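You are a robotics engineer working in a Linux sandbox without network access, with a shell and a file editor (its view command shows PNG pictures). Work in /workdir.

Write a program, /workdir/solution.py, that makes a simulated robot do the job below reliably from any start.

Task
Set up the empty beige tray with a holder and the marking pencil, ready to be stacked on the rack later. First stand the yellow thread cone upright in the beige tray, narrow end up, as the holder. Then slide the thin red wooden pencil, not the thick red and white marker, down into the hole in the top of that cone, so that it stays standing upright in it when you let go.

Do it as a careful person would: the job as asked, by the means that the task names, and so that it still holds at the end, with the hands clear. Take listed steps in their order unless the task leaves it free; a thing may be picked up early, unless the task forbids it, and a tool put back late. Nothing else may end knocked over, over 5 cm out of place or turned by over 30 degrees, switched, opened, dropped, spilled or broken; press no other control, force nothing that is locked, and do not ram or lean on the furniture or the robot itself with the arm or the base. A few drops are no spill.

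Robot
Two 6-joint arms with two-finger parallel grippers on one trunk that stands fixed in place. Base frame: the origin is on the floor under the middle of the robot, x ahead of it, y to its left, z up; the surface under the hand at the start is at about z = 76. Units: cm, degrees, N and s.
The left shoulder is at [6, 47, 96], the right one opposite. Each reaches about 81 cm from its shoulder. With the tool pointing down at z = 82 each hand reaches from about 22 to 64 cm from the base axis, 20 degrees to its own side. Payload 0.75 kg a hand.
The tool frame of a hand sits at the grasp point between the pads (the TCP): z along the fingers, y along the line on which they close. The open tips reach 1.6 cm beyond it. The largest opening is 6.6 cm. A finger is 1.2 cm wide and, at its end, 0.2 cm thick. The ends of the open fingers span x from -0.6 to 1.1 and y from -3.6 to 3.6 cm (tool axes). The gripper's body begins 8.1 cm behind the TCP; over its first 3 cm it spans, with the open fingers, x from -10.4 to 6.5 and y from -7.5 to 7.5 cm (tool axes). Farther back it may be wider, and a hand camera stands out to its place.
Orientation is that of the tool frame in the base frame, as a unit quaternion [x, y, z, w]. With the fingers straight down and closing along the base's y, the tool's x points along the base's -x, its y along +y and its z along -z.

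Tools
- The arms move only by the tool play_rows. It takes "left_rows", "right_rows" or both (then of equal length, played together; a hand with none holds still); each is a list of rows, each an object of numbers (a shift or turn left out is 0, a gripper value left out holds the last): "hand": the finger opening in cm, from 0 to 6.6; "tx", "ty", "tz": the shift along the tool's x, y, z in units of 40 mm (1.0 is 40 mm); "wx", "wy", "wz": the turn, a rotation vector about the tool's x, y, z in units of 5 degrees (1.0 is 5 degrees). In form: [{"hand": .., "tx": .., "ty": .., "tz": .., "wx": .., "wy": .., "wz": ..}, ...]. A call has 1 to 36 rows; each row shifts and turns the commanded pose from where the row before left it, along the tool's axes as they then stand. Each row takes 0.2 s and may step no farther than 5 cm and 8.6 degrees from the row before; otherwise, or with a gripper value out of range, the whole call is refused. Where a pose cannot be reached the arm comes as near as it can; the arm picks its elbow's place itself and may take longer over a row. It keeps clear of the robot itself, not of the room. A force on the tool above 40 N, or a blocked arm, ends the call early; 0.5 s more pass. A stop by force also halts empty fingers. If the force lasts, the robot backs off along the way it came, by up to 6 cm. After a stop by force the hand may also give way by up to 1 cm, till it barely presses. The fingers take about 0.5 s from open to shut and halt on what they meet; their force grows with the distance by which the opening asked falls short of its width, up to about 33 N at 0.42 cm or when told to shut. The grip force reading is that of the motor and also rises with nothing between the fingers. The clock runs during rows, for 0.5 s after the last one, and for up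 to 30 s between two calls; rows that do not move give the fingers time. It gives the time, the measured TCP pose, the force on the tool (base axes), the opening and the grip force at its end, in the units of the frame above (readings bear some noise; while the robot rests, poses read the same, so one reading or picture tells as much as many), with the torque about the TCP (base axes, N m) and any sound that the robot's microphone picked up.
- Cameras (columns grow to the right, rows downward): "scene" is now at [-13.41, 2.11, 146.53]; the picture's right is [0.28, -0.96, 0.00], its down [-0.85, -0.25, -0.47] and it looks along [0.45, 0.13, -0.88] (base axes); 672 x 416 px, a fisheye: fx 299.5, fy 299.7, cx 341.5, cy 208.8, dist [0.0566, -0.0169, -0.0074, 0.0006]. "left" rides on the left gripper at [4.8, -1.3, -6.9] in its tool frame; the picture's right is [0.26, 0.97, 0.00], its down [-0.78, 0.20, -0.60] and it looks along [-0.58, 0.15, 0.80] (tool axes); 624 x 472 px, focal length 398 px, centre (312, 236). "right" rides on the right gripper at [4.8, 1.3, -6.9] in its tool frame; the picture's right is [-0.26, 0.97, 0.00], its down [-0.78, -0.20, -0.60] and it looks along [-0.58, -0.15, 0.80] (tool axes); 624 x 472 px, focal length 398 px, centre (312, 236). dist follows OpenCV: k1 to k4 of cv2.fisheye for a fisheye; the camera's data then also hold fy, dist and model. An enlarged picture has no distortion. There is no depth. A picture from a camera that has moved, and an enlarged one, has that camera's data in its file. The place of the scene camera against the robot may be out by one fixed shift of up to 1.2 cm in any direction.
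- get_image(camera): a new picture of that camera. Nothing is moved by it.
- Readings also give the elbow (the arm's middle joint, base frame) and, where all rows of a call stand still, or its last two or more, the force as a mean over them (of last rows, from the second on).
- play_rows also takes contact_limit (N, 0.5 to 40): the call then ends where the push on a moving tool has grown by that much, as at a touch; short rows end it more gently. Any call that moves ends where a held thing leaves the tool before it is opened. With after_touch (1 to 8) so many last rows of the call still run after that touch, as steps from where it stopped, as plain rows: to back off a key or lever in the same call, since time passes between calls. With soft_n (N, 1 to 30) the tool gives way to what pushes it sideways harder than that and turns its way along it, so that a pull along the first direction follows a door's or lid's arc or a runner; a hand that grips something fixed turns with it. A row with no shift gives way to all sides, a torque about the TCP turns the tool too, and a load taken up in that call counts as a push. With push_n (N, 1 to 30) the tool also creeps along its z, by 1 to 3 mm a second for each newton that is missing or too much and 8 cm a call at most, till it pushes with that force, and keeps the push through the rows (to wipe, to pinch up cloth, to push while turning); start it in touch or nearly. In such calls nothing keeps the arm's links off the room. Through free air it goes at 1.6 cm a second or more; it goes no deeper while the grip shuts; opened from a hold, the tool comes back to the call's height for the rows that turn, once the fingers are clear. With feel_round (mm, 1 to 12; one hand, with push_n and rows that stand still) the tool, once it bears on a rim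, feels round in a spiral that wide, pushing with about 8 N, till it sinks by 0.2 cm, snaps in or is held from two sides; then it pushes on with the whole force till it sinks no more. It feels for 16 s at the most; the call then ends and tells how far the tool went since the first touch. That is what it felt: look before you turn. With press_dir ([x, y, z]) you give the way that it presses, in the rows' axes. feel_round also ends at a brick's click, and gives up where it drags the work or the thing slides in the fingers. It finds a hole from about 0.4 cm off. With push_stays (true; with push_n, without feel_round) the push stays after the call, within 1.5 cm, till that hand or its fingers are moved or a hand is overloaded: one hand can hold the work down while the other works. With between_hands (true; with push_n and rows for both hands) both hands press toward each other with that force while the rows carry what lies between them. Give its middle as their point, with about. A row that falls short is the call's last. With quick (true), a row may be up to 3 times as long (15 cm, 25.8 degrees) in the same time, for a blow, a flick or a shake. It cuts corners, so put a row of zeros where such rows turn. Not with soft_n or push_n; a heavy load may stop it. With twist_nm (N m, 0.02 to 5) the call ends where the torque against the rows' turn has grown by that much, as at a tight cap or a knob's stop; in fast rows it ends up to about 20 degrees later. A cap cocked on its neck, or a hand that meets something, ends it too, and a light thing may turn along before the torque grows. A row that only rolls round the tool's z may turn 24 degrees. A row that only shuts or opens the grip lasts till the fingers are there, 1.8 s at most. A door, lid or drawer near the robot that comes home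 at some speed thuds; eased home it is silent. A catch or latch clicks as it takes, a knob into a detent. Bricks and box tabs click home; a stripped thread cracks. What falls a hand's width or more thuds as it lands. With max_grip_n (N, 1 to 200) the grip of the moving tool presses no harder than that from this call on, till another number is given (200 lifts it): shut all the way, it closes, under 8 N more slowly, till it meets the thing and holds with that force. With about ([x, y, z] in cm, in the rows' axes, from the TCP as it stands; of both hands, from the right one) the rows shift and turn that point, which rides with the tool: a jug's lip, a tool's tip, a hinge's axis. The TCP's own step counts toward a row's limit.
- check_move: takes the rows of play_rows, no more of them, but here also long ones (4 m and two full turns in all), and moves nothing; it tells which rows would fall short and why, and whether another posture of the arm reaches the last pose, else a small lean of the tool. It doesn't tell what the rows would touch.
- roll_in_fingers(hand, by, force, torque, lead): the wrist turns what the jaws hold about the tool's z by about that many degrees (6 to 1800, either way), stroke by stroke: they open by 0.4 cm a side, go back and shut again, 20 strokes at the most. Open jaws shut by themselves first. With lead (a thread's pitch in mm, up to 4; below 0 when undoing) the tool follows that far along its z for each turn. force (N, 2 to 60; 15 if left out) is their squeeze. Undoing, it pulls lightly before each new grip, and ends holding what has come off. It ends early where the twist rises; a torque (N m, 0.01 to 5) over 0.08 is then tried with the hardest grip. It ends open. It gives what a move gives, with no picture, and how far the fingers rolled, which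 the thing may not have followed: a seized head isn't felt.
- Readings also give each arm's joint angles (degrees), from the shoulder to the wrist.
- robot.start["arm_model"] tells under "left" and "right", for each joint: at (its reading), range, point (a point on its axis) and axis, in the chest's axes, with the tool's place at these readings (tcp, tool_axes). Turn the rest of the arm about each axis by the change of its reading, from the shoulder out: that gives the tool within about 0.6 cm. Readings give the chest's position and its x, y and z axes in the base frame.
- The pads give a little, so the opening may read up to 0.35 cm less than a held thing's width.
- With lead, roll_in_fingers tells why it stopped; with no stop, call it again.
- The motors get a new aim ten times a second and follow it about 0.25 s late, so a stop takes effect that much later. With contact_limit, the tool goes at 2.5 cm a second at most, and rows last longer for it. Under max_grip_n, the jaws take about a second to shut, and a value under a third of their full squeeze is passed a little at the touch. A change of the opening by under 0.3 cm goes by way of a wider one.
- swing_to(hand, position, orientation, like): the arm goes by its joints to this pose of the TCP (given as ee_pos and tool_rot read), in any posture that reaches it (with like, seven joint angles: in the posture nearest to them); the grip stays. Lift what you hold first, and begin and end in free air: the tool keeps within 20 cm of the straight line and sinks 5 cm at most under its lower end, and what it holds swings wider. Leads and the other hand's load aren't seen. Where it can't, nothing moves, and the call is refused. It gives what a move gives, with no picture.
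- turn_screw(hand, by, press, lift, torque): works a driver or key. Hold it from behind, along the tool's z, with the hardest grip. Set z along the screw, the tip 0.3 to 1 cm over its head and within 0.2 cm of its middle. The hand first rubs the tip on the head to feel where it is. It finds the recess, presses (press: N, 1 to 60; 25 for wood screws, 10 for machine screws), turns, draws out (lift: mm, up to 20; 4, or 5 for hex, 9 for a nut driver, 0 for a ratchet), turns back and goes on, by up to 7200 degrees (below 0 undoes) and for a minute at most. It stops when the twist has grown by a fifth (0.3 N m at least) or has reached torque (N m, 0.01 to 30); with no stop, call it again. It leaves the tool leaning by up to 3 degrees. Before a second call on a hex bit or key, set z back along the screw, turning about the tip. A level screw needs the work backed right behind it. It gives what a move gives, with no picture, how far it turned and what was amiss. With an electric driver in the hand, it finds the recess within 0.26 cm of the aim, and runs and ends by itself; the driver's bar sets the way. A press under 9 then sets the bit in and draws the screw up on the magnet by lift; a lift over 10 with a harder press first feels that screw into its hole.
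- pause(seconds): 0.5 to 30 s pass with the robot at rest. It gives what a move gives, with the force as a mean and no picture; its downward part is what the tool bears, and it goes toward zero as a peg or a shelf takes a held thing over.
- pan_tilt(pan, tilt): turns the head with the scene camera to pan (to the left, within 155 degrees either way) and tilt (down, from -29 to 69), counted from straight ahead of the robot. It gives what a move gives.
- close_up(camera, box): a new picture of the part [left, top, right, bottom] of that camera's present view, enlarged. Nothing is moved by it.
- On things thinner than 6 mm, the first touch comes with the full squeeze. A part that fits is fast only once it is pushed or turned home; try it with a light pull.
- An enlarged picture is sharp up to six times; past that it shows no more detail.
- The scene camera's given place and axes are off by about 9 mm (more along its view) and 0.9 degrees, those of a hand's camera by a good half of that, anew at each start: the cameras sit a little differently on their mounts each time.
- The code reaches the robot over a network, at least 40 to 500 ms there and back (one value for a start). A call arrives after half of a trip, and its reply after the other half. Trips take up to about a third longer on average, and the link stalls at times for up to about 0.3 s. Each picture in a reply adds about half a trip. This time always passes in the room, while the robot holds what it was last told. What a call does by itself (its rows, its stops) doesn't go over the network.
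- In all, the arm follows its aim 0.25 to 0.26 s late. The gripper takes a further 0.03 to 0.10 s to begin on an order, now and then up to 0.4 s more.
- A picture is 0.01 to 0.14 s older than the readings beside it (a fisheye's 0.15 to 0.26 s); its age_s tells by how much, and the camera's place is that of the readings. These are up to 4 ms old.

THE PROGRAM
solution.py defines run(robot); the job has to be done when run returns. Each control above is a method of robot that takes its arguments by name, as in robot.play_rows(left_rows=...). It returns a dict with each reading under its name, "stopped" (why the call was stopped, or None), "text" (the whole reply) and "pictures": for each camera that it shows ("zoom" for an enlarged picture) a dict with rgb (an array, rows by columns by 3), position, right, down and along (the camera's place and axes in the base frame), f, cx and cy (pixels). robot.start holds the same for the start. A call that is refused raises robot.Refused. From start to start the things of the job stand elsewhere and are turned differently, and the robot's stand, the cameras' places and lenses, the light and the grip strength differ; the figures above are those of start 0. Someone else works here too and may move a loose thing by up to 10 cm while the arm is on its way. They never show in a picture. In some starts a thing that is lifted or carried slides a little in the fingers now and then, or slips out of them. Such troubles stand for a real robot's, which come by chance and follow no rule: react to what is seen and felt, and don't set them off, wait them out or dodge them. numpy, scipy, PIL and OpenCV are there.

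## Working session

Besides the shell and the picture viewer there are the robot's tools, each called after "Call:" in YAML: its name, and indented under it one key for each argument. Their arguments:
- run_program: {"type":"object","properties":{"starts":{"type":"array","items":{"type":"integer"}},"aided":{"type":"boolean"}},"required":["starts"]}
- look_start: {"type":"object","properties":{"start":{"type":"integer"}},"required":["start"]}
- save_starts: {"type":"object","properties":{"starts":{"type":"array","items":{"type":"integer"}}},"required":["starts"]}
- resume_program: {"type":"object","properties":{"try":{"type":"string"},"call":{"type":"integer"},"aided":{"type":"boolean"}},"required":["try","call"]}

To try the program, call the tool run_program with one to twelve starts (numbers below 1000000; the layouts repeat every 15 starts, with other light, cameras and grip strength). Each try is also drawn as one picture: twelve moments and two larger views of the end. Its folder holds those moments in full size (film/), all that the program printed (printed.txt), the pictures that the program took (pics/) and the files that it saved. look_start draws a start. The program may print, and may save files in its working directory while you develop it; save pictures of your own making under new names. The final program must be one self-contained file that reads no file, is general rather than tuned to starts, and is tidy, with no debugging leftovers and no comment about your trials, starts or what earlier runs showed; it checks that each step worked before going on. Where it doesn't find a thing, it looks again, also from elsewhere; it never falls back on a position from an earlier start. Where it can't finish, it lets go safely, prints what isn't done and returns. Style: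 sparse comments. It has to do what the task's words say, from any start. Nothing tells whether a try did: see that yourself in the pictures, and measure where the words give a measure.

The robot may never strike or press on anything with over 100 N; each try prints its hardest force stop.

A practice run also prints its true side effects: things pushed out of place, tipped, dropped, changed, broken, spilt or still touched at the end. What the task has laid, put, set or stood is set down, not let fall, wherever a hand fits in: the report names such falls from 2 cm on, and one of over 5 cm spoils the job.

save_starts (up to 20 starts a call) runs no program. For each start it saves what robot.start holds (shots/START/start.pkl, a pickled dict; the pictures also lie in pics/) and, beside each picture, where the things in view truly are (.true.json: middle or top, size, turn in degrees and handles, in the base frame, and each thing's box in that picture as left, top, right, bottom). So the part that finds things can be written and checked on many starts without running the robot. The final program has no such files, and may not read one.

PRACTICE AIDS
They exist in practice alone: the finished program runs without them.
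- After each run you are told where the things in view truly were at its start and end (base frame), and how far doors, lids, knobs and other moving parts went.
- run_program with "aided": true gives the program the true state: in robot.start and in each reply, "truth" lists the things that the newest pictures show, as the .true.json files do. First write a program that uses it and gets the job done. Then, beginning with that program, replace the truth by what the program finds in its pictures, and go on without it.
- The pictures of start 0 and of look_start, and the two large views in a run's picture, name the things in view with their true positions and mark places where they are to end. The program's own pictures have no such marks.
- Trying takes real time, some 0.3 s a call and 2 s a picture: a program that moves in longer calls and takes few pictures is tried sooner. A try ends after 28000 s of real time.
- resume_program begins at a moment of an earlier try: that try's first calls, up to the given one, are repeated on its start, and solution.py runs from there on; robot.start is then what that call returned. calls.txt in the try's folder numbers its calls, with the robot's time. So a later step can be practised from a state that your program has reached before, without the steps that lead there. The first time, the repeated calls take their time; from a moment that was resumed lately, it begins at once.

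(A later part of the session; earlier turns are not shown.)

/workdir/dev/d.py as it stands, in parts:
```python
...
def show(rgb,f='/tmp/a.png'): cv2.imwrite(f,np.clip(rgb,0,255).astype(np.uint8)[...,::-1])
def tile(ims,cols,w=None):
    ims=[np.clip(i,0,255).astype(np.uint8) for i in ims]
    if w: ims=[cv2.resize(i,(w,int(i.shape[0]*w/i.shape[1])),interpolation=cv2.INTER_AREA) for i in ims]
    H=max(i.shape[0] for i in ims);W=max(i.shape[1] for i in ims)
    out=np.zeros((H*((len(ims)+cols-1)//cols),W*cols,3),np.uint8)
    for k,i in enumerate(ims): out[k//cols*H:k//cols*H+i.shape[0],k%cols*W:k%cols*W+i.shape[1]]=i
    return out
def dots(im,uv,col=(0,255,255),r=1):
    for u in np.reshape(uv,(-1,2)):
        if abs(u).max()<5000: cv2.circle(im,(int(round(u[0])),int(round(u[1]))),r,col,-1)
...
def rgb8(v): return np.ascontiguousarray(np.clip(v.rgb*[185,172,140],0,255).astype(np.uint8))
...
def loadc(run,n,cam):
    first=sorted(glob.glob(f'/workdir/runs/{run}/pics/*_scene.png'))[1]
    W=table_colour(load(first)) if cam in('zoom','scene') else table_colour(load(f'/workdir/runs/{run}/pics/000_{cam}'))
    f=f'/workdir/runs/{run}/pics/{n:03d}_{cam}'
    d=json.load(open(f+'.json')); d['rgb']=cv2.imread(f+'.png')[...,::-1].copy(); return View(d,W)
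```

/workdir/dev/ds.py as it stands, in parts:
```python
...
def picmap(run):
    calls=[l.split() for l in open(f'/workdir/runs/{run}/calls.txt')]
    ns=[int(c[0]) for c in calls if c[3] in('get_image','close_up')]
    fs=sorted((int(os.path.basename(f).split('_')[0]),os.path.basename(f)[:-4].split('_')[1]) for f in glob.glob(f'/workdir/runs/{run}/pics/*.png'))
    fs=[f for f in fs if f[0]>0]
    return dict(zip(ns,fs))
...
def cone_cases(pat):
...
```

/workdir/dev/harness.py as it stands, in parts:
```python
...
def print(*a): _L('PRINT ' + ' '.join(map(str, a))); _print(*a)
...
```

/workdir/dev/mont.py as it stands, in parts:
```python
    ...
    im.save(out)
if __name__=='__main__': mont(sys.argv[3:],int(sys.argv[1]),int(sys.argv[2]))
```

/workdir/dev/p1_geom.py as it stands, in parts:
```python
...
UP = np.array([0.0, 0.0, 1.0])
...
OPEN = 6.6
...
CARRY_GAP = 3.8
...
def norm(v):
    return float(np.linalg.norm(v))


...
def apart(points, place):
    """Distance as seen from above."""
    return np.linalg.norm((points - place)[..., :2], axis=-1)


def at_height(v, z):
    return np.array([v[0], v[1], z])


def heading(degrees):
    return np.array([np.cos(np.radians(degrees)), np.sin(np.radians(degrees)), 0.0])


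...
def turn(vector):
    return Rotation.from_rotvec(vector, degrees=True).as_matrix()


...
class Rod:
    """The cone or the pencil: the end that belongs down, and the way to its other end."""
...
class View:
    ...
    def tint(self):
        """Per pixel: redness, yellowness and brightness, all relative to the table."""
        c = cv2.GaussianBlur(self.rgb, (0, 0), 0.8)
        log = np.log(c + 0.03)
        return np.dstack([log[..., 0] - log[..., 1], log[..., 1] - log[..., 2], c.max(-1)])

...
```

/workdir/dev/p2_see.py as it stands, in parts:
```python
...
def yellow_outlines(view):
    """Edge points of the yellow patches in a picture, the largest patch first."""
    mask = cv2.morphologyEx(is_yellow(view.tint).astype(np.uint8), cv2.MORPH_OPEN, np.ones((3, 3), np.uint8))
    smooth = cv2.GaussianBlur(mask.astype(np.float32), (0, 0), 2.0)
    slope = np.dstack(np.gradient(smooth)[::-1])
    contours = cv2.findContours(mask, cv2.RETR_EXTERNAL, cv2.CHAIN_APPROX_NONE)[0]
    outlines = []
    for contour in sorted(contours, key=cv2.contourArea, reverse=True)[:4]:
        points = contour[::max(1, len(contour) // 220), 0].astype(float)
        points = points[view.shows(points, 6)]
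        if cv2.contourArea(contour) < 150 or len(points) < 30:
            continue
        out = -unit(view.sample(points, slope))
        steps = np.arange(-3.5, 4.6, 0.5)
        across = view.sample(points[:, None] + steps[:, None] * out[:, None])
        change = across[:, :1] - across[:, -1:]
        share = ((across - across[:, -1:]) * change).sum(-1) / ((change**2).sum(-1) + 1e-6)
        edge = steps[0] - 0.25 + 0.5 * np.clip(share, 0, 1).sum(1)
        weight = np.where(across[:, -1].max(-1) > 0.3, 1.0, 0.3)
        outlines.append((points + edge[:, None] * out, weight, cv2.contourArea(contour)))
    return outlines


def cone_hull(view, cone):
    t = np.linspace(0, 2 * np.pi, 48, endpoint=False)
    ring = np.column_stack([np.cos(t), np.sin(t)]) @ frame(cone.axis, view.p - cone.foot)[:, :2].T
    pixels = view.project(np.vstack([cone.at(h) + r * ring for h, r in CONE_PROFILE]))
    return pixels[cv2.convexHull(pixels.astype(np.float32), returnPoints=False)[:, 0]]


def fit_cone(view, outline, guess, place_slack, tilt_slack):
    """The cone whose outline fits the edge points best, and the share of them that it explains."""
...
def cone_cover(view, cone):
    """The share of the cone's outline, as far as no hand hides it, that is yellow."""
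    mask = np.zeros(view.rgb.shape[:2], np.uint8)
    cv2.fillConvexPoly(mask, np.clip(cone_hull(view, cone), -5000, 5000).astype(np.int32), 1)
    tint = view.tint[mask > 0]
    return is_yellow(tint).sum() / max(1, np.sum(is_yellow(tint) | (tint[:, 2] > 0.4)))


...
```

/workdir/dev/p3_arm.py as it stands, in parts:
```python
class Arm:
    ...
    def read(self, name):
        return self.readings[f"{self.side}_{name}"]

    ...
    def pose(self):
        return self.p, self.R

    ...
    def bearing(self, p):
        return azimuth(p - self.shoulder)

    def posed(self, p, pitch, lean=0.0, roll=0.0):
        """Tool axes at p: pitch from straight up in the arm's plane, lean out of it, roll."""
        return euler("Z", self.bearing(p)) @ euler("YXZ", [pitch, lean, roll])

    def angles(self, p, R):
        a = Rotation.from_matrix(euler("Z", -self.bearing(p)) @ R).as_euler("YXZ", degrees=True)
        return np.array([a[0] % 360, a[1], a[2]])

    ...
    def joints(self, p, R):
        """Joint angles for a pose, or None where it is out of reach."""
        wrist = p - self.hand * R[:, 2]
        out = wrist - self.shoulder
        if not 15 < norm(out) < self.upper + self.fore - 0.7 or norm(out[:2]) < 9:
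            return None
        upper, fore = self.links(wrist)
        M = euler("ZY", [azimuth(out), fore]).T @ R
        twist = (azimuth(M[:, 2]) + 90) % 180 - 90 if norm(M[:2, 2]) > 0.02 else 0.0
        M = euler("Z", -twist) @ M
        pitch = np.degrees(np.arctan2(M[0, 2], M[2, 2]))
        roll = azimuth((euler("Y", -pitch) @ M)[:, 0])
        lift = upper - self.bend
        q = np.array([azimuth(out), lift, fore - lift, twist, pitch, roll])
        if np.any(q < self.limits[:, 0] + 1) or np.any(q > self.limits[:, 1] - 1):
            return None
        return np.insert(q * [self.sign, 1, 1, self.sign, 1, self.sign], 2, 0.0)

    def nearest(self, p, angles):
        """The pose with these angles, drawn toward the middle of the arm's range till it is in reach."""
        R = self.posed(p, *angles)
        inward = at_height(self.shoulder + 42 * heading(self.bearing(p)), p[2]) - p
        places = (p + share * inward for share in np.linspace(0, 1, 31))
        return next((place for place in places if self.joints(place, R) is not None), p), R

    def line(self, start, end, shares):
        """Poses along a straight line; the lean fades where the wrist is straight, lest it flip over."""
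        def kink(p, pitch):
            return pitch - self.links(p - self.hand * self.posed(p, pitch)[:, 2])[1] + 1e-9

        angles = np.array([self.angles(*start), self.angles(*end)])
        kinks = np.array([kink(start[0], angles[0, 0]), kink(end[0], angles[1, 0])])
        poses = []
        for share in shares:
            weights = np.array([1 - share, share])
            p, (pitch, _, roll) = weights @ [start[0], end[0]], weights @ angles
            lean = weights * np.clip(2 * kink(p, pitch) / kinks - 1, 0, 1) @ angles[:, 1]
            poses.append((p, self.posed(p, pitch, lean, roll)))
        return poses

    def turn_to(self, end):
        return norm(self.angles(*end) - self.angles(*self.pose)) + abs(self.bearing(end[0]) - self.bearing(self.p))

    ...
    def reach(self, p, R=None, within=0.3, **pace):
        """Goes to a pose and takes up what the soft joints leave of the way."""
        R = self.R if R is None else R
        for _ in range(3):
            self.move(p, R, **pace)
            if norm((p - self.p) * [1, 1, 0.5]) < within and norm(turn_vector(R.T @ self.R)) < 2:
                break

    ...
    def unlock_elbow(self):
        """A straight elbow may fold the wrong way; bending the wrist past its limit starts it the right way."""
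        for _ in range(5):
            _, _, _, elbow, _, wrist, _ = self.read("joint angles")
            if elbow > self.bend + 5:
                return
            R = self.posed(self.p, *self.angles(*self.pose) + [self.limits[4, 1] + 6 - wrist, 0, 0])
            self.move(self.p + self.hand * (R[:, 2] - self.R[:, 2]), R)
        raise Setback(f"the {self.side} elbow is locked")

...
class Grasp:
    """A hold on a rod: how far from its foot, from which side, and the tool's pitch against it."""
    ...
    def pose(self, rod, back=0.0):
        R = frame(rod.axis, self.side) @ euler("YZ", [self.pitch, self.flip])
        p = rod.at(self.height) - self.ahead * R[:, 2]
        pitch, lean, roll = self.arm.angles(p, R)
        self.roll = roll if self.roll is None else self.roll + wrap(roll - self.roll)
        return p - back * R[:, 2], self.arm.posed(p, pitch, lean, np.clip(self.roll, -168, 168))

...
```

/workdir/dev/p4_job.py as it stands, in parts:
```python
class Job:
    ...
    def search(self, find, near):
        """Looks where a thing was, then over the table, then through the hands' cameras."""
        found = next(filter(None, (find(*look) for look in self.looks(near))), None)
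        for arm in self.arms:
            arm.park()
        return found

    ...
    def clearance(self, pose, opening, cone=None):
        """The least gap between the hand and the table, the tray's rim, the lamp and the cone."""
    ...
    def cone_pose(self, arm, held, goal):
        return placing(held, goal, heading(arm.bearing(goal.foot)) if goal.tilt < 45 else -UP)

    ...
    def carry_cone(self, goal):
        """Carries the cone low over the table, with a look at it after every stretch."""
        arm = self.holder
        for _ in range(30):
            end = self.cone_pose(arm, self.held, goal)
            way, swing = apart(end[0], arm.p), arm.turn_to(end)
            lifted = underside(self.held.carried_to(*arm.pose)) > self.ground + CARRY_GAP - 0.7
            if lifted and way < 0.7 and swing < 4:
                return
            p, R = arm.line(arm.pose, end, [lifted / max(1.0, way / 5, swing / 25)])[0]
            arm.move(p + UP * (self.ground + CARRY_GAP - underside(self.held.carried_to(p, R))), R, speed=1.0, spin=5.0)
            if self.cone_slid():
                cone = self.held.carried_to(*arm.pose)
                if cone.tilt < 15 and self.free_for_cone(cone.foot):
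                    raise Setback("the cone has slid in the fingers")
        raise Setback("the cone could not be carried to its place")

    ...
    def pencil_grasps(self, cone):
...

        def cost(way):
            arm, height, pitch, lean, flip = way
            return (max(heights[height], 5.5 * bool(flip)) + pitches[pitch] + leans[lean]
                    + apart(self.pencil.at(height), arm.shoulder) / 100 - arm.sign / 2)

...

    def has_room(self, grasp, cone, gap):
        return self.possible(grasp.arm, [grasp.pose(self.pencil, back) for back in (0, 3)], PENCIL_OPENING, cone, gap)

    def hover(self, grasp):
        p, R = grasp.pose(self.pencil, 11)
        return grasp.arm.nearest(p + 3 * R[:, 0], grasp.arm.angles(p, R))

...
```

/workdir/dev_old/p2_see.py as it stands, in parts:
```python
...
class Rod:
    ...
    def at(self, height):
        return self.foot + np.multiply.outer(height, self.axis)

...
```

View /tmp/a.png

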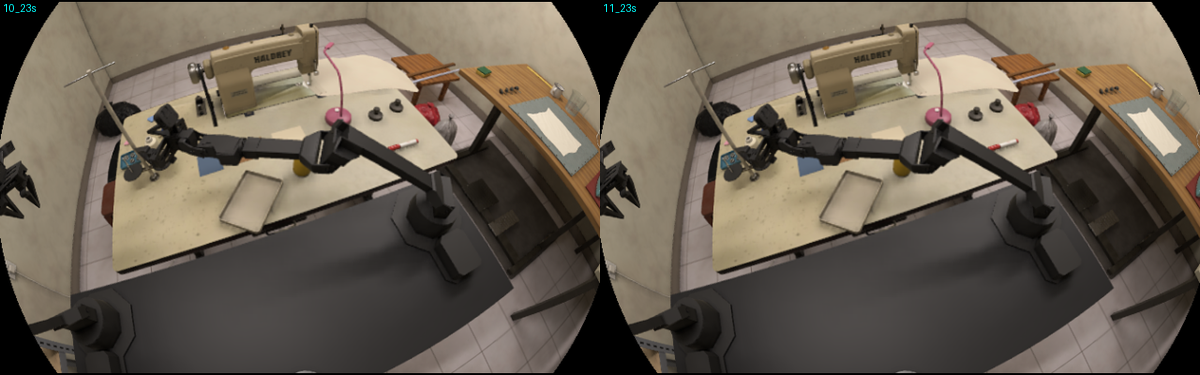

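```bash
cd /workdir && grep -hE "> r n" runs/01[0-9]_*/log.txt | python3 -c "
import sys,re,numpy as np
D=[]
for l in sys.stdin:
    F=eval(re.search(r'F(\[.*?\])',l).group(1)); q=eval(re.search(r'q(\[.*?\])',l).group(1)); D.append((q[3],np.linalg.norm(F)))
D=np.array(D)
for a,b in((0,28),(28,32),(32,36),(36,42),(42,50),(50,70),(70,140),(140,180)):
    m=(D[:,0]>=a)&(D[:,0]<b); print(a,b,m.sum(),np.percentile(D[m,1],[50,90,100]).round() if m.any() else '')
"; ./lg 017_start104 95 140 all | grep -E "> r|pencil\(" | cut -c1-110 | head -40
```

```text
0 28 2 [27. 30. 30.]
28 32 6 [19. 29. 31.]
32 36 5 [22. 29. 29.]
36 42 15 [16. 29. 38.]
42 50 26 [11. 24. 33.]
50 70 214 [14. 25. 31.]
70 140 3746 [10. 16. 25.]
140 180 555 [10. 14. 23.]
 96 124.8 > r n2 p[35.84, 13.15, 105.57] F[8.6, 10.5, -5.5] w0.57 q[58, 30, 0, 82, -48, -25, 44] 
 97 125.6 > r n1 p[35.73, 13.01, 105.5] F[10.2, 17.1, -3.7] w0.57 q[58, 30, 0, 83, -46, -25, 43] 
100 128.8 > r n8 p[35.05, 12.82, 104.8] F[-0.2, 3.1, 5.8] w0.57 q[59, 30, 0, 86, -39, -28, 35] 
103 130.7 > r n2 p[35.37, 12.51, 104.34] F[1.6, 5.3, 2.1] w0.57 q[58, 30, 0, 86, -40, -28, 35] 
104 131.7 > r n2 p[35.35, 12.45, 104.15] F[4.2, 9.1, -1.2] w0.57 q[58, 30, 0, 86, -40, -28, 36] 
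105 132.7 > r n2 p[35.35, 12.43, 104.14] F[3.3, 7.0, -1.9] w0.57 q[58, 30, 0, 86, -40, -28, 36] 
108 134.7 > r n3 p[35.43, 12.57, 104.44] F[-1.4, -1.9, -7.8] w0.57 q[58, 30, 0, 86, -42, -28, 38] 
109 135.7 > r n2 p[35.49, 12.67, 104.72] F[0.3, 1.1, -8.0] w0.57 q[58, 30, 0, 85, -42, -27, 38] 
112 138.7 > r n6 p[35.51, 12.67, 105.29] F[-1.1, 0.7, 4.3] w0.57 q[58, 30, 0, 86, -37, -30, 33] 
113 139.8 > r n3 p[35.6, 13.0, 108.09] F[0.9, 0.9, -9.1] w0.57 q[59, 28, 0, 82, -50, -23, 47] 
117 142.0 > r n1 p[35.71, 12.98, 108.75] F[-4.2, -6.3, -3.9] w0.57 q[58, 28, 0, 80, -58, -24, 55] 
118 142.8 > r n1 p[35.77, 12.97, 108.85] F[-7.2, -11.0, 1.4] w0.57 q[58, 28, 0, 80, -58, -24, 55] 
119 143.5 > r n1 p[35.95, 13.15, 108.05] F[-1.1, -2.7, 3.6] w0.57 q[58, 29, 0, 80, -57, -24, 54] 
119 143.5 lower_pencil(left)
122 146.6 > r n8 p[35.34, 12.95, 104.93] F[-1.3, 1.2, 4.6] w0.56 q[58, 30, 0, 84, -48, -26, 44] 
125 149.4 > r n7 p[35.56, 12.95, 102.08] F[-1.1, 1.2, 4.2] w0.56 q[58, 33, 0, 85, -42, -29, 38] 
128 152.7 > r n7 p[35.68, 13.03, 99.03] F[-1.2, 0.6, 5.4] w0.56 q[58, 36, 0, 86, -38, -32, 33] 
131 155.3 > r n7 p[35.83, 13.1, 96.01] F[-3.7, -5.5, 3.1] w0.56 q[58, 39, 0, 86, -36, -35, 30] 
134 158.6 > r n7 {'push_n': 2.5} p[35.82, 13.14, 93.99] F[-3.2, -3.9, 5.0] w0.56 q[58, 42, 0, 86, -34, -37, 28
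135 160.6 > r n7 {'push_n': 2.5} p[35.88, 13.14, 92.5] F[-6.8, -12.0, 9.6] w0.55 q[58, 44, 0, 86, -32, -39, 26
136 162.5 > r n7 {'push_n': 2.5} p[35.91, 13.15, 92.5] F[-6.0, -9.7, 9.1] w0.55 q[58, 44, 0, 86, -32, -39, 26]
137 163.3 > r n1 p[35.92, 13.16, 92.51] F[-2.4, -3.7, 3.7] w0.55 q[58, 44, 0, 86, -32, -39, 26] 
138 164.7 > r n3 3.5 p[35.88, 13.16, 92.37] F[-3.3, -4.4, 2.2] w3.54 q[58, 44, 0, 86, -33, -39, 26] 
139 167.4 > r n11 p[34.03, 4.6, 97.74] F[6.8, 12.6, -7.2] w3.54 q[54, 25, 0, 108, -33, -41, 26] 
140 174.0 > r n30 p[27.34, -50.62, 111.86] F[-7.0, 1.8, -8.6] w3.54 q[-12, -26, 0, 104, 3, 102, -4] 
```

```bash
cd /workdir && grep -hE "> r n" runs/01[0-9]_*/log.txt >/dev/null; for f in runs/01[0-9]_*/log.txt; do python3 - $f <<'E'
import sys,re,numpy as np
ctx=''
for l in open(sys.argv[1]):
    m=re.search(r'\d (\w+)\(',l)
    if m and m.group(1) not in('cone_slid','clear_spot','calibrate'): ctx=m.group(1)
    if re.search(r'> . n',l):
        F=eval(re.search(r'F(\[.*?\])',l).group(1)); q=eval(re.search(r'q(\[.*?\])',l).group(1))
        if np.linalg.norm(F)>28 and '109' not in sys.argv[1]: print(sys.argv[1][5:17],ctx,re.sub(' +',' ',l.strip())[:120])
E
done
```

```text
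010_start2/l held_cone 32 53.4 > r n4 p[39.99, 10.34, 87.75] F[-17.1, -27.9, -1.9] w4.99 q[59, 51, 0, 48, 0, 51, 0]
010_start7/l held_cone 56 78.8 > r n7 p[43.56, 12.04, 87.6] F[-15.4, -24.4, -1.8] w4.75 q[58, 51, 0, 55, 0, 29, -1]
010_start7/l held_cone 57 79.7 > r n1 p[43.28, 12.63, 87.73] F[-14.3, -25.4, 0.3] w4.75 q[58, 52, 0, 54, 0, 30, 0]
016_start3/l take_pencil 84 119.2 > r n1 p[57.26, -17.64, 77.75] F[-26.0, -15.7, 2.3] w2.6 q[30, 64, 0, 37, 0, 79, 4]
017_start104 carry_cone 41 47.3 > r n6 p[35.69, 15.87, 87.54] F[-13.0, -27.1, -0.8] w4.78 q[65, 63, 0, 26, 0, 61, 0]
017_start104 lower_cone 46 52.9 > r n1 p[35.76, 16.09, 84.62] F[-12.2, -28.3, -0.3] w4.81 q[65, 64, 0, 29, 0, 56, 0]
017_start105 approach_pencil 59 87.3 > r n6 p[49.22, -14.02, 99.91] F[-21.4, -16.2, -9.3] w6.59 q[37, 44, 0, 34, 0, 102, -141]
017_start107 carry_cone 35 50.5 > r n8 p[39.2, 7.33, 87.94] F[-14.3, -24.1, -2.1] w4.94 q[58, 43, 0, 64, 0, 43, 0]
017_start107 carry_cone 37 53.0 > r n6 p[40.65, 11.46, 87.86] F[-18.3, -33.3, -3.3] w4.94 q[59, 56, 0, 40, 0, 55, 0]
017_start107 release 45 67.3 > r n10 p[38.53, 7.87, 91.88] F[16.8, 26.5, -1.7] w6.55 q[59, 42, 0, 56, 0, 53, 0]
017_start108 approach_pencil 67 91.1 > r n19 p[52.67, -18.62, 99.7] F[-22.9, -15.0, -9.2] w6.63 q[31, 45, 0, 32, 0, 104, 5]
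019_start114 carry_cone 40 45.0 > r n3 p[38.93, 10.96, 87.03] F[-13.9, -24.4, -0.9] w4.92 q[60, 51, 0, 50, 0, 48, 0]
```

```bash
cd /workdir && python3 - <<'E'
p='dev/p3_arm.py'; s=open(p).read()
s=s.replace("self.upper + self.fore - 0.7","self.upper + self.fore - 1.4")
old=s[s.index("    def nearest(self, p, angles):"):s.index("    def line(self")]
new='''    def elbow(self, p, R):
        """How far the elbow is bent at a pose; the straighter it is, the more friction reads as force."""
        joints = self.joints(p, R)
        return 0.0 if joints is None else joints[3]

    def nearest(self, p, angles, elbow=50.0):
        """The pose with these angles, drawn toward the middle of the arm's range till it is in reach."""
        R = self.posed(p, *angles)
        inward = at_height(self.shoulder + 42 * heading(self.bearing(p)), p[2]) - p
        places = (p + share * inward for share in np.linspace(0, 1, 61))
        return next((place for place in places if self.elbow(place, R) > elbow), p), R

'''
s=s.replace(old,new)
s=s.replace('''            _, _, _, elbow, _, wrist, _ = self.read("joint angles")
            if elbow > self.bend + 5:
                return
            R = self.posed(self.p, *self.angles(*self.pose) + [self.limits[4, 1] + 6 - wrist, 0, 0])
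''','''            joints = self.read("joint angles")
            if joints[3] > self.bend + 5:
                return
            R = self.posed(self.p, *self.angles(*self.pose) + [self.limits[4, 1] + 6 - joints[5], 0, 0])
''')
open(p,'w').write(s)
p='dev/p4_job.py'; s=open(p).read()
s=s.replace('''            end = self.cone_pose(arm, self.held, goal)
            way, swing = apart(end[0], arm.p), arm.turn_to(end)
''','''            p, R = self.cone_pose(arm, self.held, goal)
            end = arm.nearest(p + CARRY_GAP * UP, arm.angles(p, R), elbow=0.0)
            way, swing = apart(end[0], arm.p), arm.turn_to(end)
''')
old=s[s.index("        def cost(way):"):s.index("    def has_room(")]
new='''        def cost(grasp, lean):
            p, R = grasp.pose(self.pencil)
            return (max(heights[grasp.height], 5.5 * bool(grasp.flip)) + pitches[grasp.pitch] + leans[lean]
                    + max(0, 50 - grasp.arm.elbow(p, R)) / 6 + apart(p, grasp.arm.shoulder) / 100 - grasp.arm.sign / 2)

        ways = [(Grasp(arm, height, turn(lean * self.pencil.axis) @ -UP, pitch, flip, 1.2), lean)
                for arm, height, pitch, lean, flip in product(self.arms, heights, pitches, leans, (0, 180))]
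        for grasp, _ in sorted(ways, key=lambda way: cost(*way)):
            if self.has_room(grasp, cone, 0.5) and self.clearance(self.hover(grasp), OPEN, cone) > 0.5:
                yield grasp

'''
s=s.replace(old,new)
open(p,'w').write(s)
E
./build; ./lq 019_start119 20 215 | grep -vE "find_cone|track_cone -> Rod|lying_pencil" | head -60
```

```text
1384 solution.py
 25 37.5 T thread cone ([42.1, -8.4, 81.8], -71.0, 0)
 26 37.5 carry_cone(Rod([37.47 13.44 76.4],[0. 0. 1.],tilt 0.0))
 27 40.3 T thread cone ([42.1, -8.5, 84.0], -71.0, 1)
 28 40.3 track_cone -> None
 28 40.3 PRINT Setback: the cone has left the fingers
 28 40.3 let_go()
 29 42.3 lower_cone()
 30 43.5 T thread cone ([42.2, -8.4, 84.3], -71.0, 0)
 31 45.6 T thread cone ([42.1, -8.4, 82.9], -71.0, 1)
 32 47.8 T thread cone ([42.2, -8.3, 81.8], -71.0, 0)
 34 50.9 release(6.60)
 42 63.4 take_cone(Grasp(right,h7.4,side[0.71 0.7 0.],p135,f0.0,roll0.0))
 49 75.5 calibrate([-0.7 1.14 0.71])
 54 82.5 > r n6 p[40.26, -10.52, 89.01] F[-7.6, -9.3, 4.0] w6.62 q[47, 15, 0, 118, -14, 0, 15] SHORT 
 66 96.6 T thread cone ([42.5, -8.5, 81.9], -71.0, 1)
 67 96.6 carry_cone(Rod([36.77 14.58 76.4],[0. 0. 1.],tilt 0.0))
 68 98.3 T thread cone ([42.4, -8.5, 82.7], -70.0, 1)
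 68 98.3 > r n6 p[42.93, -8.96, 85.69] F[2.1, 7.1, -9.1] w4.65 q[46, 24, 0, 111, 25, 0, -24] SHORT 
 70 100.3 T thread cone ([42.7, -9.0, 85.6], -71.0, 0)
 72 102.9 T thread cone ([41.8, -4.0, 87.6], -67.0, 2)
 74 105.8 T thread cone ([40.5, 0.7, 85.7], -63.0, 1)
 76 108.5 T thread cone ([39.1, 5.4, 85.6], -60.0, 1)
 78 111.0 T thread cone ([37.9, 10.3, 85.5], -57.0, 1)
 80 113.6 T thread cone ([36.7, 14.3, 85.3], -54.0, 2)
 81 113.6 follow_tray(Rod([36.77 14.58 76.4],[0. 0. 1.],tilt 0.0))
 82 113.6 calibrate([0.33 0.5 0.])
 82 113.6 lower_cone()
 83 117.3 T thread cone ([36.7, 14.5, 83.4], -53.0, 1)
 84 119.4 T thread cone ([36.7, 14.7, 82.3], -53.0, 1)
 86 122.5 release(6.60)
 99 142.1 plan_pencil -> Grasp(right,h14.2,side[0. 0. -1.],p90,f0,roll-81)
 99 142.1 approach_pencil(Grasp(right,h14.2,side[0. 0. -1.],p90,f0,roll-81))
106 155.4 approach_pencil -> Grasp(right,h14.2,side[0. 0. -1.],p90,f0,roll-77)
106 155.4 take_pencil(Grasp(right,h14.2,side[0. 0. -1.],p90,f0,roll-77))
115 168.2 T pencil ([45.5, -21.0, 76.4], -62.0, 10)
116 169.9 T pencil ([45.0, -21.6, 77.8], -62.0, 8)
117 171.2 T pencil ([45.5, -21.1, 79.3], -62.0, 10)
117 171.2 clear_spot -> [42. -15. 76.]
118 173.8 T pencil ([42.0, -14.1, 81.5], -70.0, 41)
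119 174.8 T pencil ([41.4, -12.1, 76.4], -70.0, 0)
119 174.8 > r n1 p[42.15, -15.11, 93.05] F[-0.1, 1.5, 0.3] w0.0 q[42, 28, 0, 75, 0, 78, -77] stopped in row 1 (right hand): the held thing l
119 174.8 PRINT Setback: the right arm was stopped: stopped in row 1 (right hand): the held thing left the tool; the commanded pose is now t
119 174.8 let_go()
133 194.1 plan_pencil -> Grasp(right,h14.2,side[0. 0. -1.],p90,f0,roll-61)
133 194.1 approach_pencil(Grasp(right,h14.2,side[0. 0. -1.],p90,f0,roll-61))
140 206.6 approach_pencil -> Grasp(right,h14.2,side[0. 0. -1.],p90,f0,roll-58)
140 206.6 take_pencil(Grasp(right,h14.2,side[0. 0. -1.],p90,f0,roll-58))
152 222.0 T pencil ([41.8, -12.0, 76.4], -71.0, 1)
153 223.8 T pencil ([41.3, -12.6, 77.3], -71.0, 3)
154 225.3 T pencil ([41.8, -12.0, 79.5], -71.0, 1)
154 225.3 clear_spot -> [37.5 -7. 76.]
155 227.6 T pencil ([41.7, -11.4, 76.4], -73.0, 18)
155 227.6 > r n9 p[39.29, -5.31, 90.21] F[1.4, 3.3, 4.6] w0.0 q[51, 39, 0, 61, 0, 79, -57] stopped in row 8 (right hand): the held thing lef
155 227.6 PRINT Setback: the right arm was stopped: stopped in row 8 (right hand): the held thing left the tool; the commanded pose is now t
155 227.6 let_go()
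168 245.9 plan_pencil -> Grasp(right,h14.2,side[0. 0. -1.],p90,f0,roll-58)
168 245.9 approach_pencil(Grasp(right,h14.2,side[0. 0. -1.],p90,f0,roll-58))
175 258.2 approach_pencil -> Grasp(right,h14.2,side[0. 0. -1.],p90,f0,roll-55)
175 258.2 take_pencil(Grasp(right,h14.2,side[0. 0. -1.],p90,f0,roll-55))
186 272.2 T pencil ([41.9, -11.3, 76.4], -74.0, 9)
```

```bash
cd /workdir && ./lg 019_start119 24 28 all; cat > /tmp/t3.py <<'E'
exec(open('/workdir/dev/ds.py').read())
ims=[]
run='019_start119'; pm=picmap(run)
for n,g in ((26,Rod(np.array([42.5,-8.5,76.]),UP)),(28,Rod(np.array([42.5,-8.5,78.2]),UP))):
    v=loadc(run,*pm[n]); o=yellow_outlines(v)[0]
    c,sh=fit_cone(v,o,g,[4.]*3,20.); hull=cone_hull(v,c)
    print(n,c.foot,round(c.tilt,1),'share',round(sh,2),'cover',round(cone_cover(v,c),2))
    im=rgb8(v); cv2.polylines(im,[hull.astype(np.int32)],True,(255,0,0),1); dots(im,o[0],(0,255,255),1); ims.append(im)
    red,y,b=np.moveaxis(v.tint,-1,0); print(v.tint[200,150:420:25])
show(tile(ims,2,600))
E
./py /tmp/t3.py
```

```text
 24 34.6 track_cone -> Rod([42.57 -9.35 77.17],[0.04 -0.01 1.],tilt 2.1)
 25 37.5 T thread cone ([42.1, -8.4, 81.8], -71.0, 0)
 25 37.5 > r n3 0.0 p[42.7, -9.48, 84.85] F[-5.3, -4.2, 7.1] w4.52 q[46, 31, 0, 123, 0, -44, 0] 
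 26 37.5 track_cone -> Rod([42.53 -9.7 77.89],[0.2 0.04 0.98],tilt 11.6)
 26 37.5 carry_cone(Rod([37.47 13.44 76.4],[0. 0. 1.],tilt 0.0))
 27 40.3 T thread cone ([42.1, -8.5, 84.0], -71.0, 1)
 27 40.3 > r n6 p[42.72, -9.46, 87.05] F[7.8, 8.5, -13.7] w4.52 q[46, 26, 0, 123, 0, -38, 0] 
 27 40.3 cone_slid()
 28 40.3 track_cone -> None
 28 40.3 PRINT Setback: the cone has left the fingers
 28 40.3 let_go()
26 [42.53 -9.7  77.89] 11.6 share 0.49 cover 0.98
[[0.1  0.33 0.48]
 [0.2  1.05 0.48]
 [0.2  1.1  0.46]
 [0.2  1.1  0.44]
 [0.19 1.11 0.43]
 [0.18 1.1  0.41]
 [0.19 1.12 0.39]
 [0.18 1.07 0.37]
 [0.19 1.16 0.33]
 [0.19 1.09 0.31]
 [0.21 0.72 0.1 ]]
28 [42.46 -9.74 79.98] 11.8 share 0.48 cover 0.98
[[0.09 0.27 0.49]
 [0.2  1.03 0.48]
 [0.21 1.06 0.46]
 [0.2  1.08 0.44]
 [0.18 1.06 0.43]
 [0.18 1.07 0.4 ]
 [0.19 1.08 0.39]
 [0.2  1.05 0.37]
 [0.19 1.18 0.33]
 [0.18 1.1  0.3 ]
 [0.2  0.71 0.1 ]]
```

View /tmp/a.png

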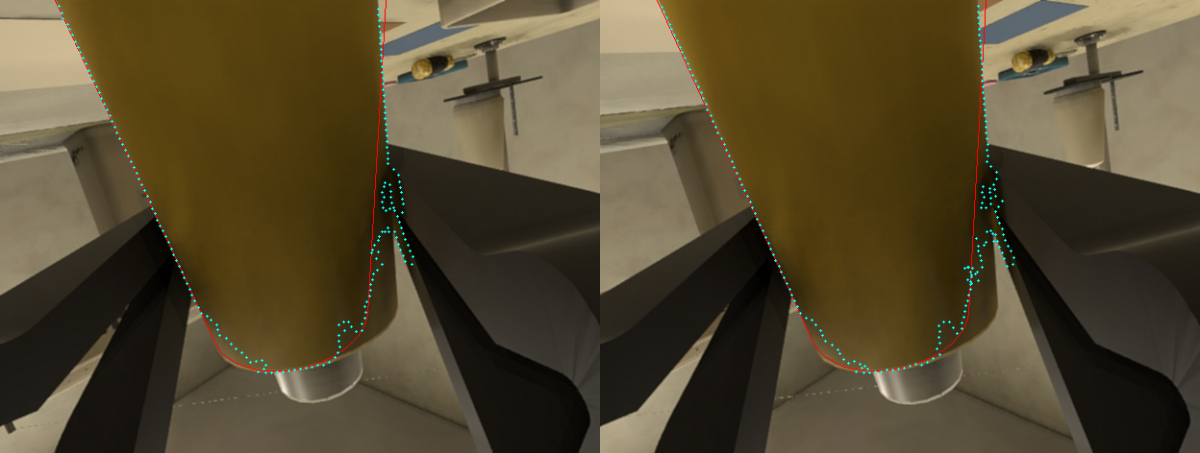

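```bash
cd /workdir && cat > /tmp/t4.py <<'E'
exec(open('/workdir/dev/ds.py').read())
from multiprocessing import Pool
C=[c for c in cone_cases('01[0-9]_*') if c['kind']=='track_cone' and 'start109' not in c['run']]
C=[c for i,c in enumerate(C) if i%6==0 or (c['old'] is None and c['T'][2]<8) or (c['run']=='019_start119' and c['call']<30)]
src=open('/workdir/dev/p2_see.py').read()
W='weight = np.where(across[:, -1].max(-1) > 0.3, 1.0, 0.3)'
variants={'old':W,'a':W+' * np.clip(np.linalg.norm(change[:, 0], axis=1) / 0.08 - 0.5, 0.01, 1)','b':W+' * np.clip(np.linalg.norm(change[:, 0], axis=1) / 0.12 - 0.5, 0.01, 1)'}
def job(c):
    v=loadc(c['run'],*c['pic']); out=[]
    g=c['old'] or Rod(np.array(c['T'][0])-5.8*UP,UP)
    if c['T'][2]<4: g=Rod(g.at(7.)-7*UP,UP)
    for k,t in variants.items():
        exec(src.replace(W,t),globals())
        o=yellow_outlines(v)
        if not o: out.append([0,0,np.nan,np.nan]); continue
        s,sh=fit_cone(v,o[0],g,[4.]*3,20. if c['pic'][1]=='right' else 4.)
        out.append([sh,cone_cover(v,s),norm(s.at(7.)-g.at(7.)),s.tilt])
    return out
if __name__=='__main__':
    cv2.setNumThreads(1)
    with Pool(2) as p: O=np.array(p.map(job,C,8))
    for cam in('right','left','zoom'):
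        m=np.array([c['pic'][1]==cam and c['old'] is not None and c['T'][2]<4 for c in C])
        for i,k in enumerate(variants):
            print(cam,m.sum(),k,'share',np.percentile(O[m,i,0],[0,2,10,50]),'cover',np.percentile(O[m,i,1],[0,10]),'d',np.nanpercentile(O[m,i,2],[50,90,100]),'tilt',np.nanpercentile(O[m,i,3],[50,90,100]))
    for c,o in zip(C,O):
        if c['old'] is None or (c['run']=='019_start119' and c['call']<30): print(c['run'],c['call'],c['pic'][1],*[x[[0,1,3]] for x in o])
E
OMP_NUM_THREADS=1 ./py /tmp/t4.py
```

```text
right 98 old share [0.47 0.69 0.75 0.84] cover [0.86 0.96] d [0.03 0.34 0.44] tilt [ 2.74  5.02 11.62]
right 98 a share [0.72 0.75 0.81 0.86] cover [0.86 0.96] d [0.04 0.39 1.14] tilt [ 2.66  4.96 10.78]
right 98 b share [0.72 0.75 0.82 0.87] cover [0.86 0.96] d [0.04 0.39 1.15] tilt [ 2.65  4.96 10.78]
left 43 old share [0.74 0.75 0.77 0.81] cover [0.87 0.87] d [0.05 0.1  0.18] tilt [2.43 4.82 6.31]
left 43 a share [0.74 0.75 0.77 0.81] cover [0.87 0.87] d [0.05 0.1  0.18] tilt [2.43 4.82 6.28]
left 43 b share [0.74 0.75 0.77 0.81] cover [0.87 0.87] d [0.05 0.1  0.18] tilt [2.43 4.83 6.19]
zoom 56 old share [0.55 0.58 0.75 0.77] cover [0.82 0.89] d [1.91 3.27 4.66] tilt [0.62 1.08 2.06]
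zoom 56 a share [0.55 0.58 0.75 0.77] cover [0.82 0.89] d [1.91 3.27 4.66] tilt [0.62 1.08 2.06]
zoom 56 b share [0.55 0.58 0.75 0.77] cover [0.82 0.89] d [1.91 3.27 4.66] tilt [0.62 1.08 2.06]
010_start5 26 right [0.77 0.93 0.77] [0.77 0.93 0.77] [0.79 0.93 0.77]
010_start5 28 right [0.78 0.95 0.97] [0.79 0.95 0.97] [0.8  0.95 0.97]
016_start3 14 right [0.94 1.   5.34] [0.94 1.   5.34] [0.94 1.   5.34]
016_start3 52 zoom [0.47 0.83 0.29] [0.47 0.83 0.29] [0.48 0.83 0.3 ]
016_start65 42 zoom [0.77 0.68 0.73] [0.77 0.68 0.71] [0.78 0.68 0.69]
017_start103 41 right [0.53 0.69 3.02] [0.53 0.69 3.02] [0.53 0.69 3.02]
017_start103 61 right [0.81 0.98 1.87] [0.86 0.98 1.84] [0.87 0.98 1.83]
017_start103 98 right [0.78 0.99 1.49] [0.82 0.99 1.49] [0.82 0.99 1.5 ]
017_start103 139 zoom [0.8  0.79 1.45] [0.8  0.79 1.45] [0.8  0.79 1.45]
017_start105 38 zoom [0.78 0.75 0.64] [0.78 0.75 0.64] [0.78 0.75 0.64]
017_start112 41 zoom [0.35 0.76 0.39] [0.35 0.76 0.39] [0.35 0.76 0.39]
017_start113 27 right [0.72 0.99 2.42] [0.75 0.99 2.42] [0.76 0.99 2.42]
017_start113 94 zoom [0.78 0.76 1.25] [0.78 0.76 1.25] [0.78 0.76 1.24]
019_start116 17 right [ 0.33  0.66 22.28] [ 0.33  0.66 22.28] [ 0.33  0.66 22.28]
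019_start116 56 zoom [0.38 0.73 1.39] [0.38 0.73 1.39] [0.38 0.73 1.39]
019_start119 15 right [0.94 0.99 0.61] [0.94 0.99 0.61] [0.94 0.99 0.61]
019_start119 19 right [0.86 0.99 1.13] [0.86 0.99 1.13] [0.86 0.99 1.13]
019_start119 22 right [0.9  0.98 0.56] [0.9  0.98 0.56] [0.9  0.98 0.56]
019_start119 24 right [0.7  0.99 2.62] [0.83 0.99 1.23] [0.85 0.99 1.25]
019_start119 26 right [ 0.47  0.98 11.62] [0.81 0.98 1.84] [0.87 0.98 1.88]
019_start119 28 right [ 0.48  0.98 11.82] [0.82 0.98 1.47] [0.87 0.98 1.54]
```

```bash
cd /workdir && ls && ls dev && grep -n "weight" dev/p2_see.py
```

```text
__pycache__
build
dev
dev_old
lg
lq
pics
py
runs
shots
sm
solution.py
start0
d.py
ds.py
e10.py
e2.py
e3.py
e4.py
e5.py
e6.py
e7.py
e8.py
e9.py
ej.py
harness.py
lib0.py
mont.py
p1_geom.py
p2_see.py
p3_arm.py
p4_job.py
39:        weight = np.where(across[:, -1].max(-1) > 0.3, 1.0, 0.3)
40:        outlines.append((points + edge[:, None] * out, weight, cv2.contourArea(contour)))
53:    points, weight, _ = outline
71:            return np.r_[weight * np.sign(e) * np.sqrt(np.log1p(e * e)), x * stiffness * fine / tolerance]
73:    return cone(x), float(np.average(np.abs(outside(x)) < 1.5 * fine, weights=weight))
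230:    weight = np.ones(len(middle))
232:        fit = np.polyfit(heights[good], middle, 1, w=weight)
233:        weight = 1 / np.hypot(1, (np.polyval(fit, heights[good]) - middle) / 0.04)
```

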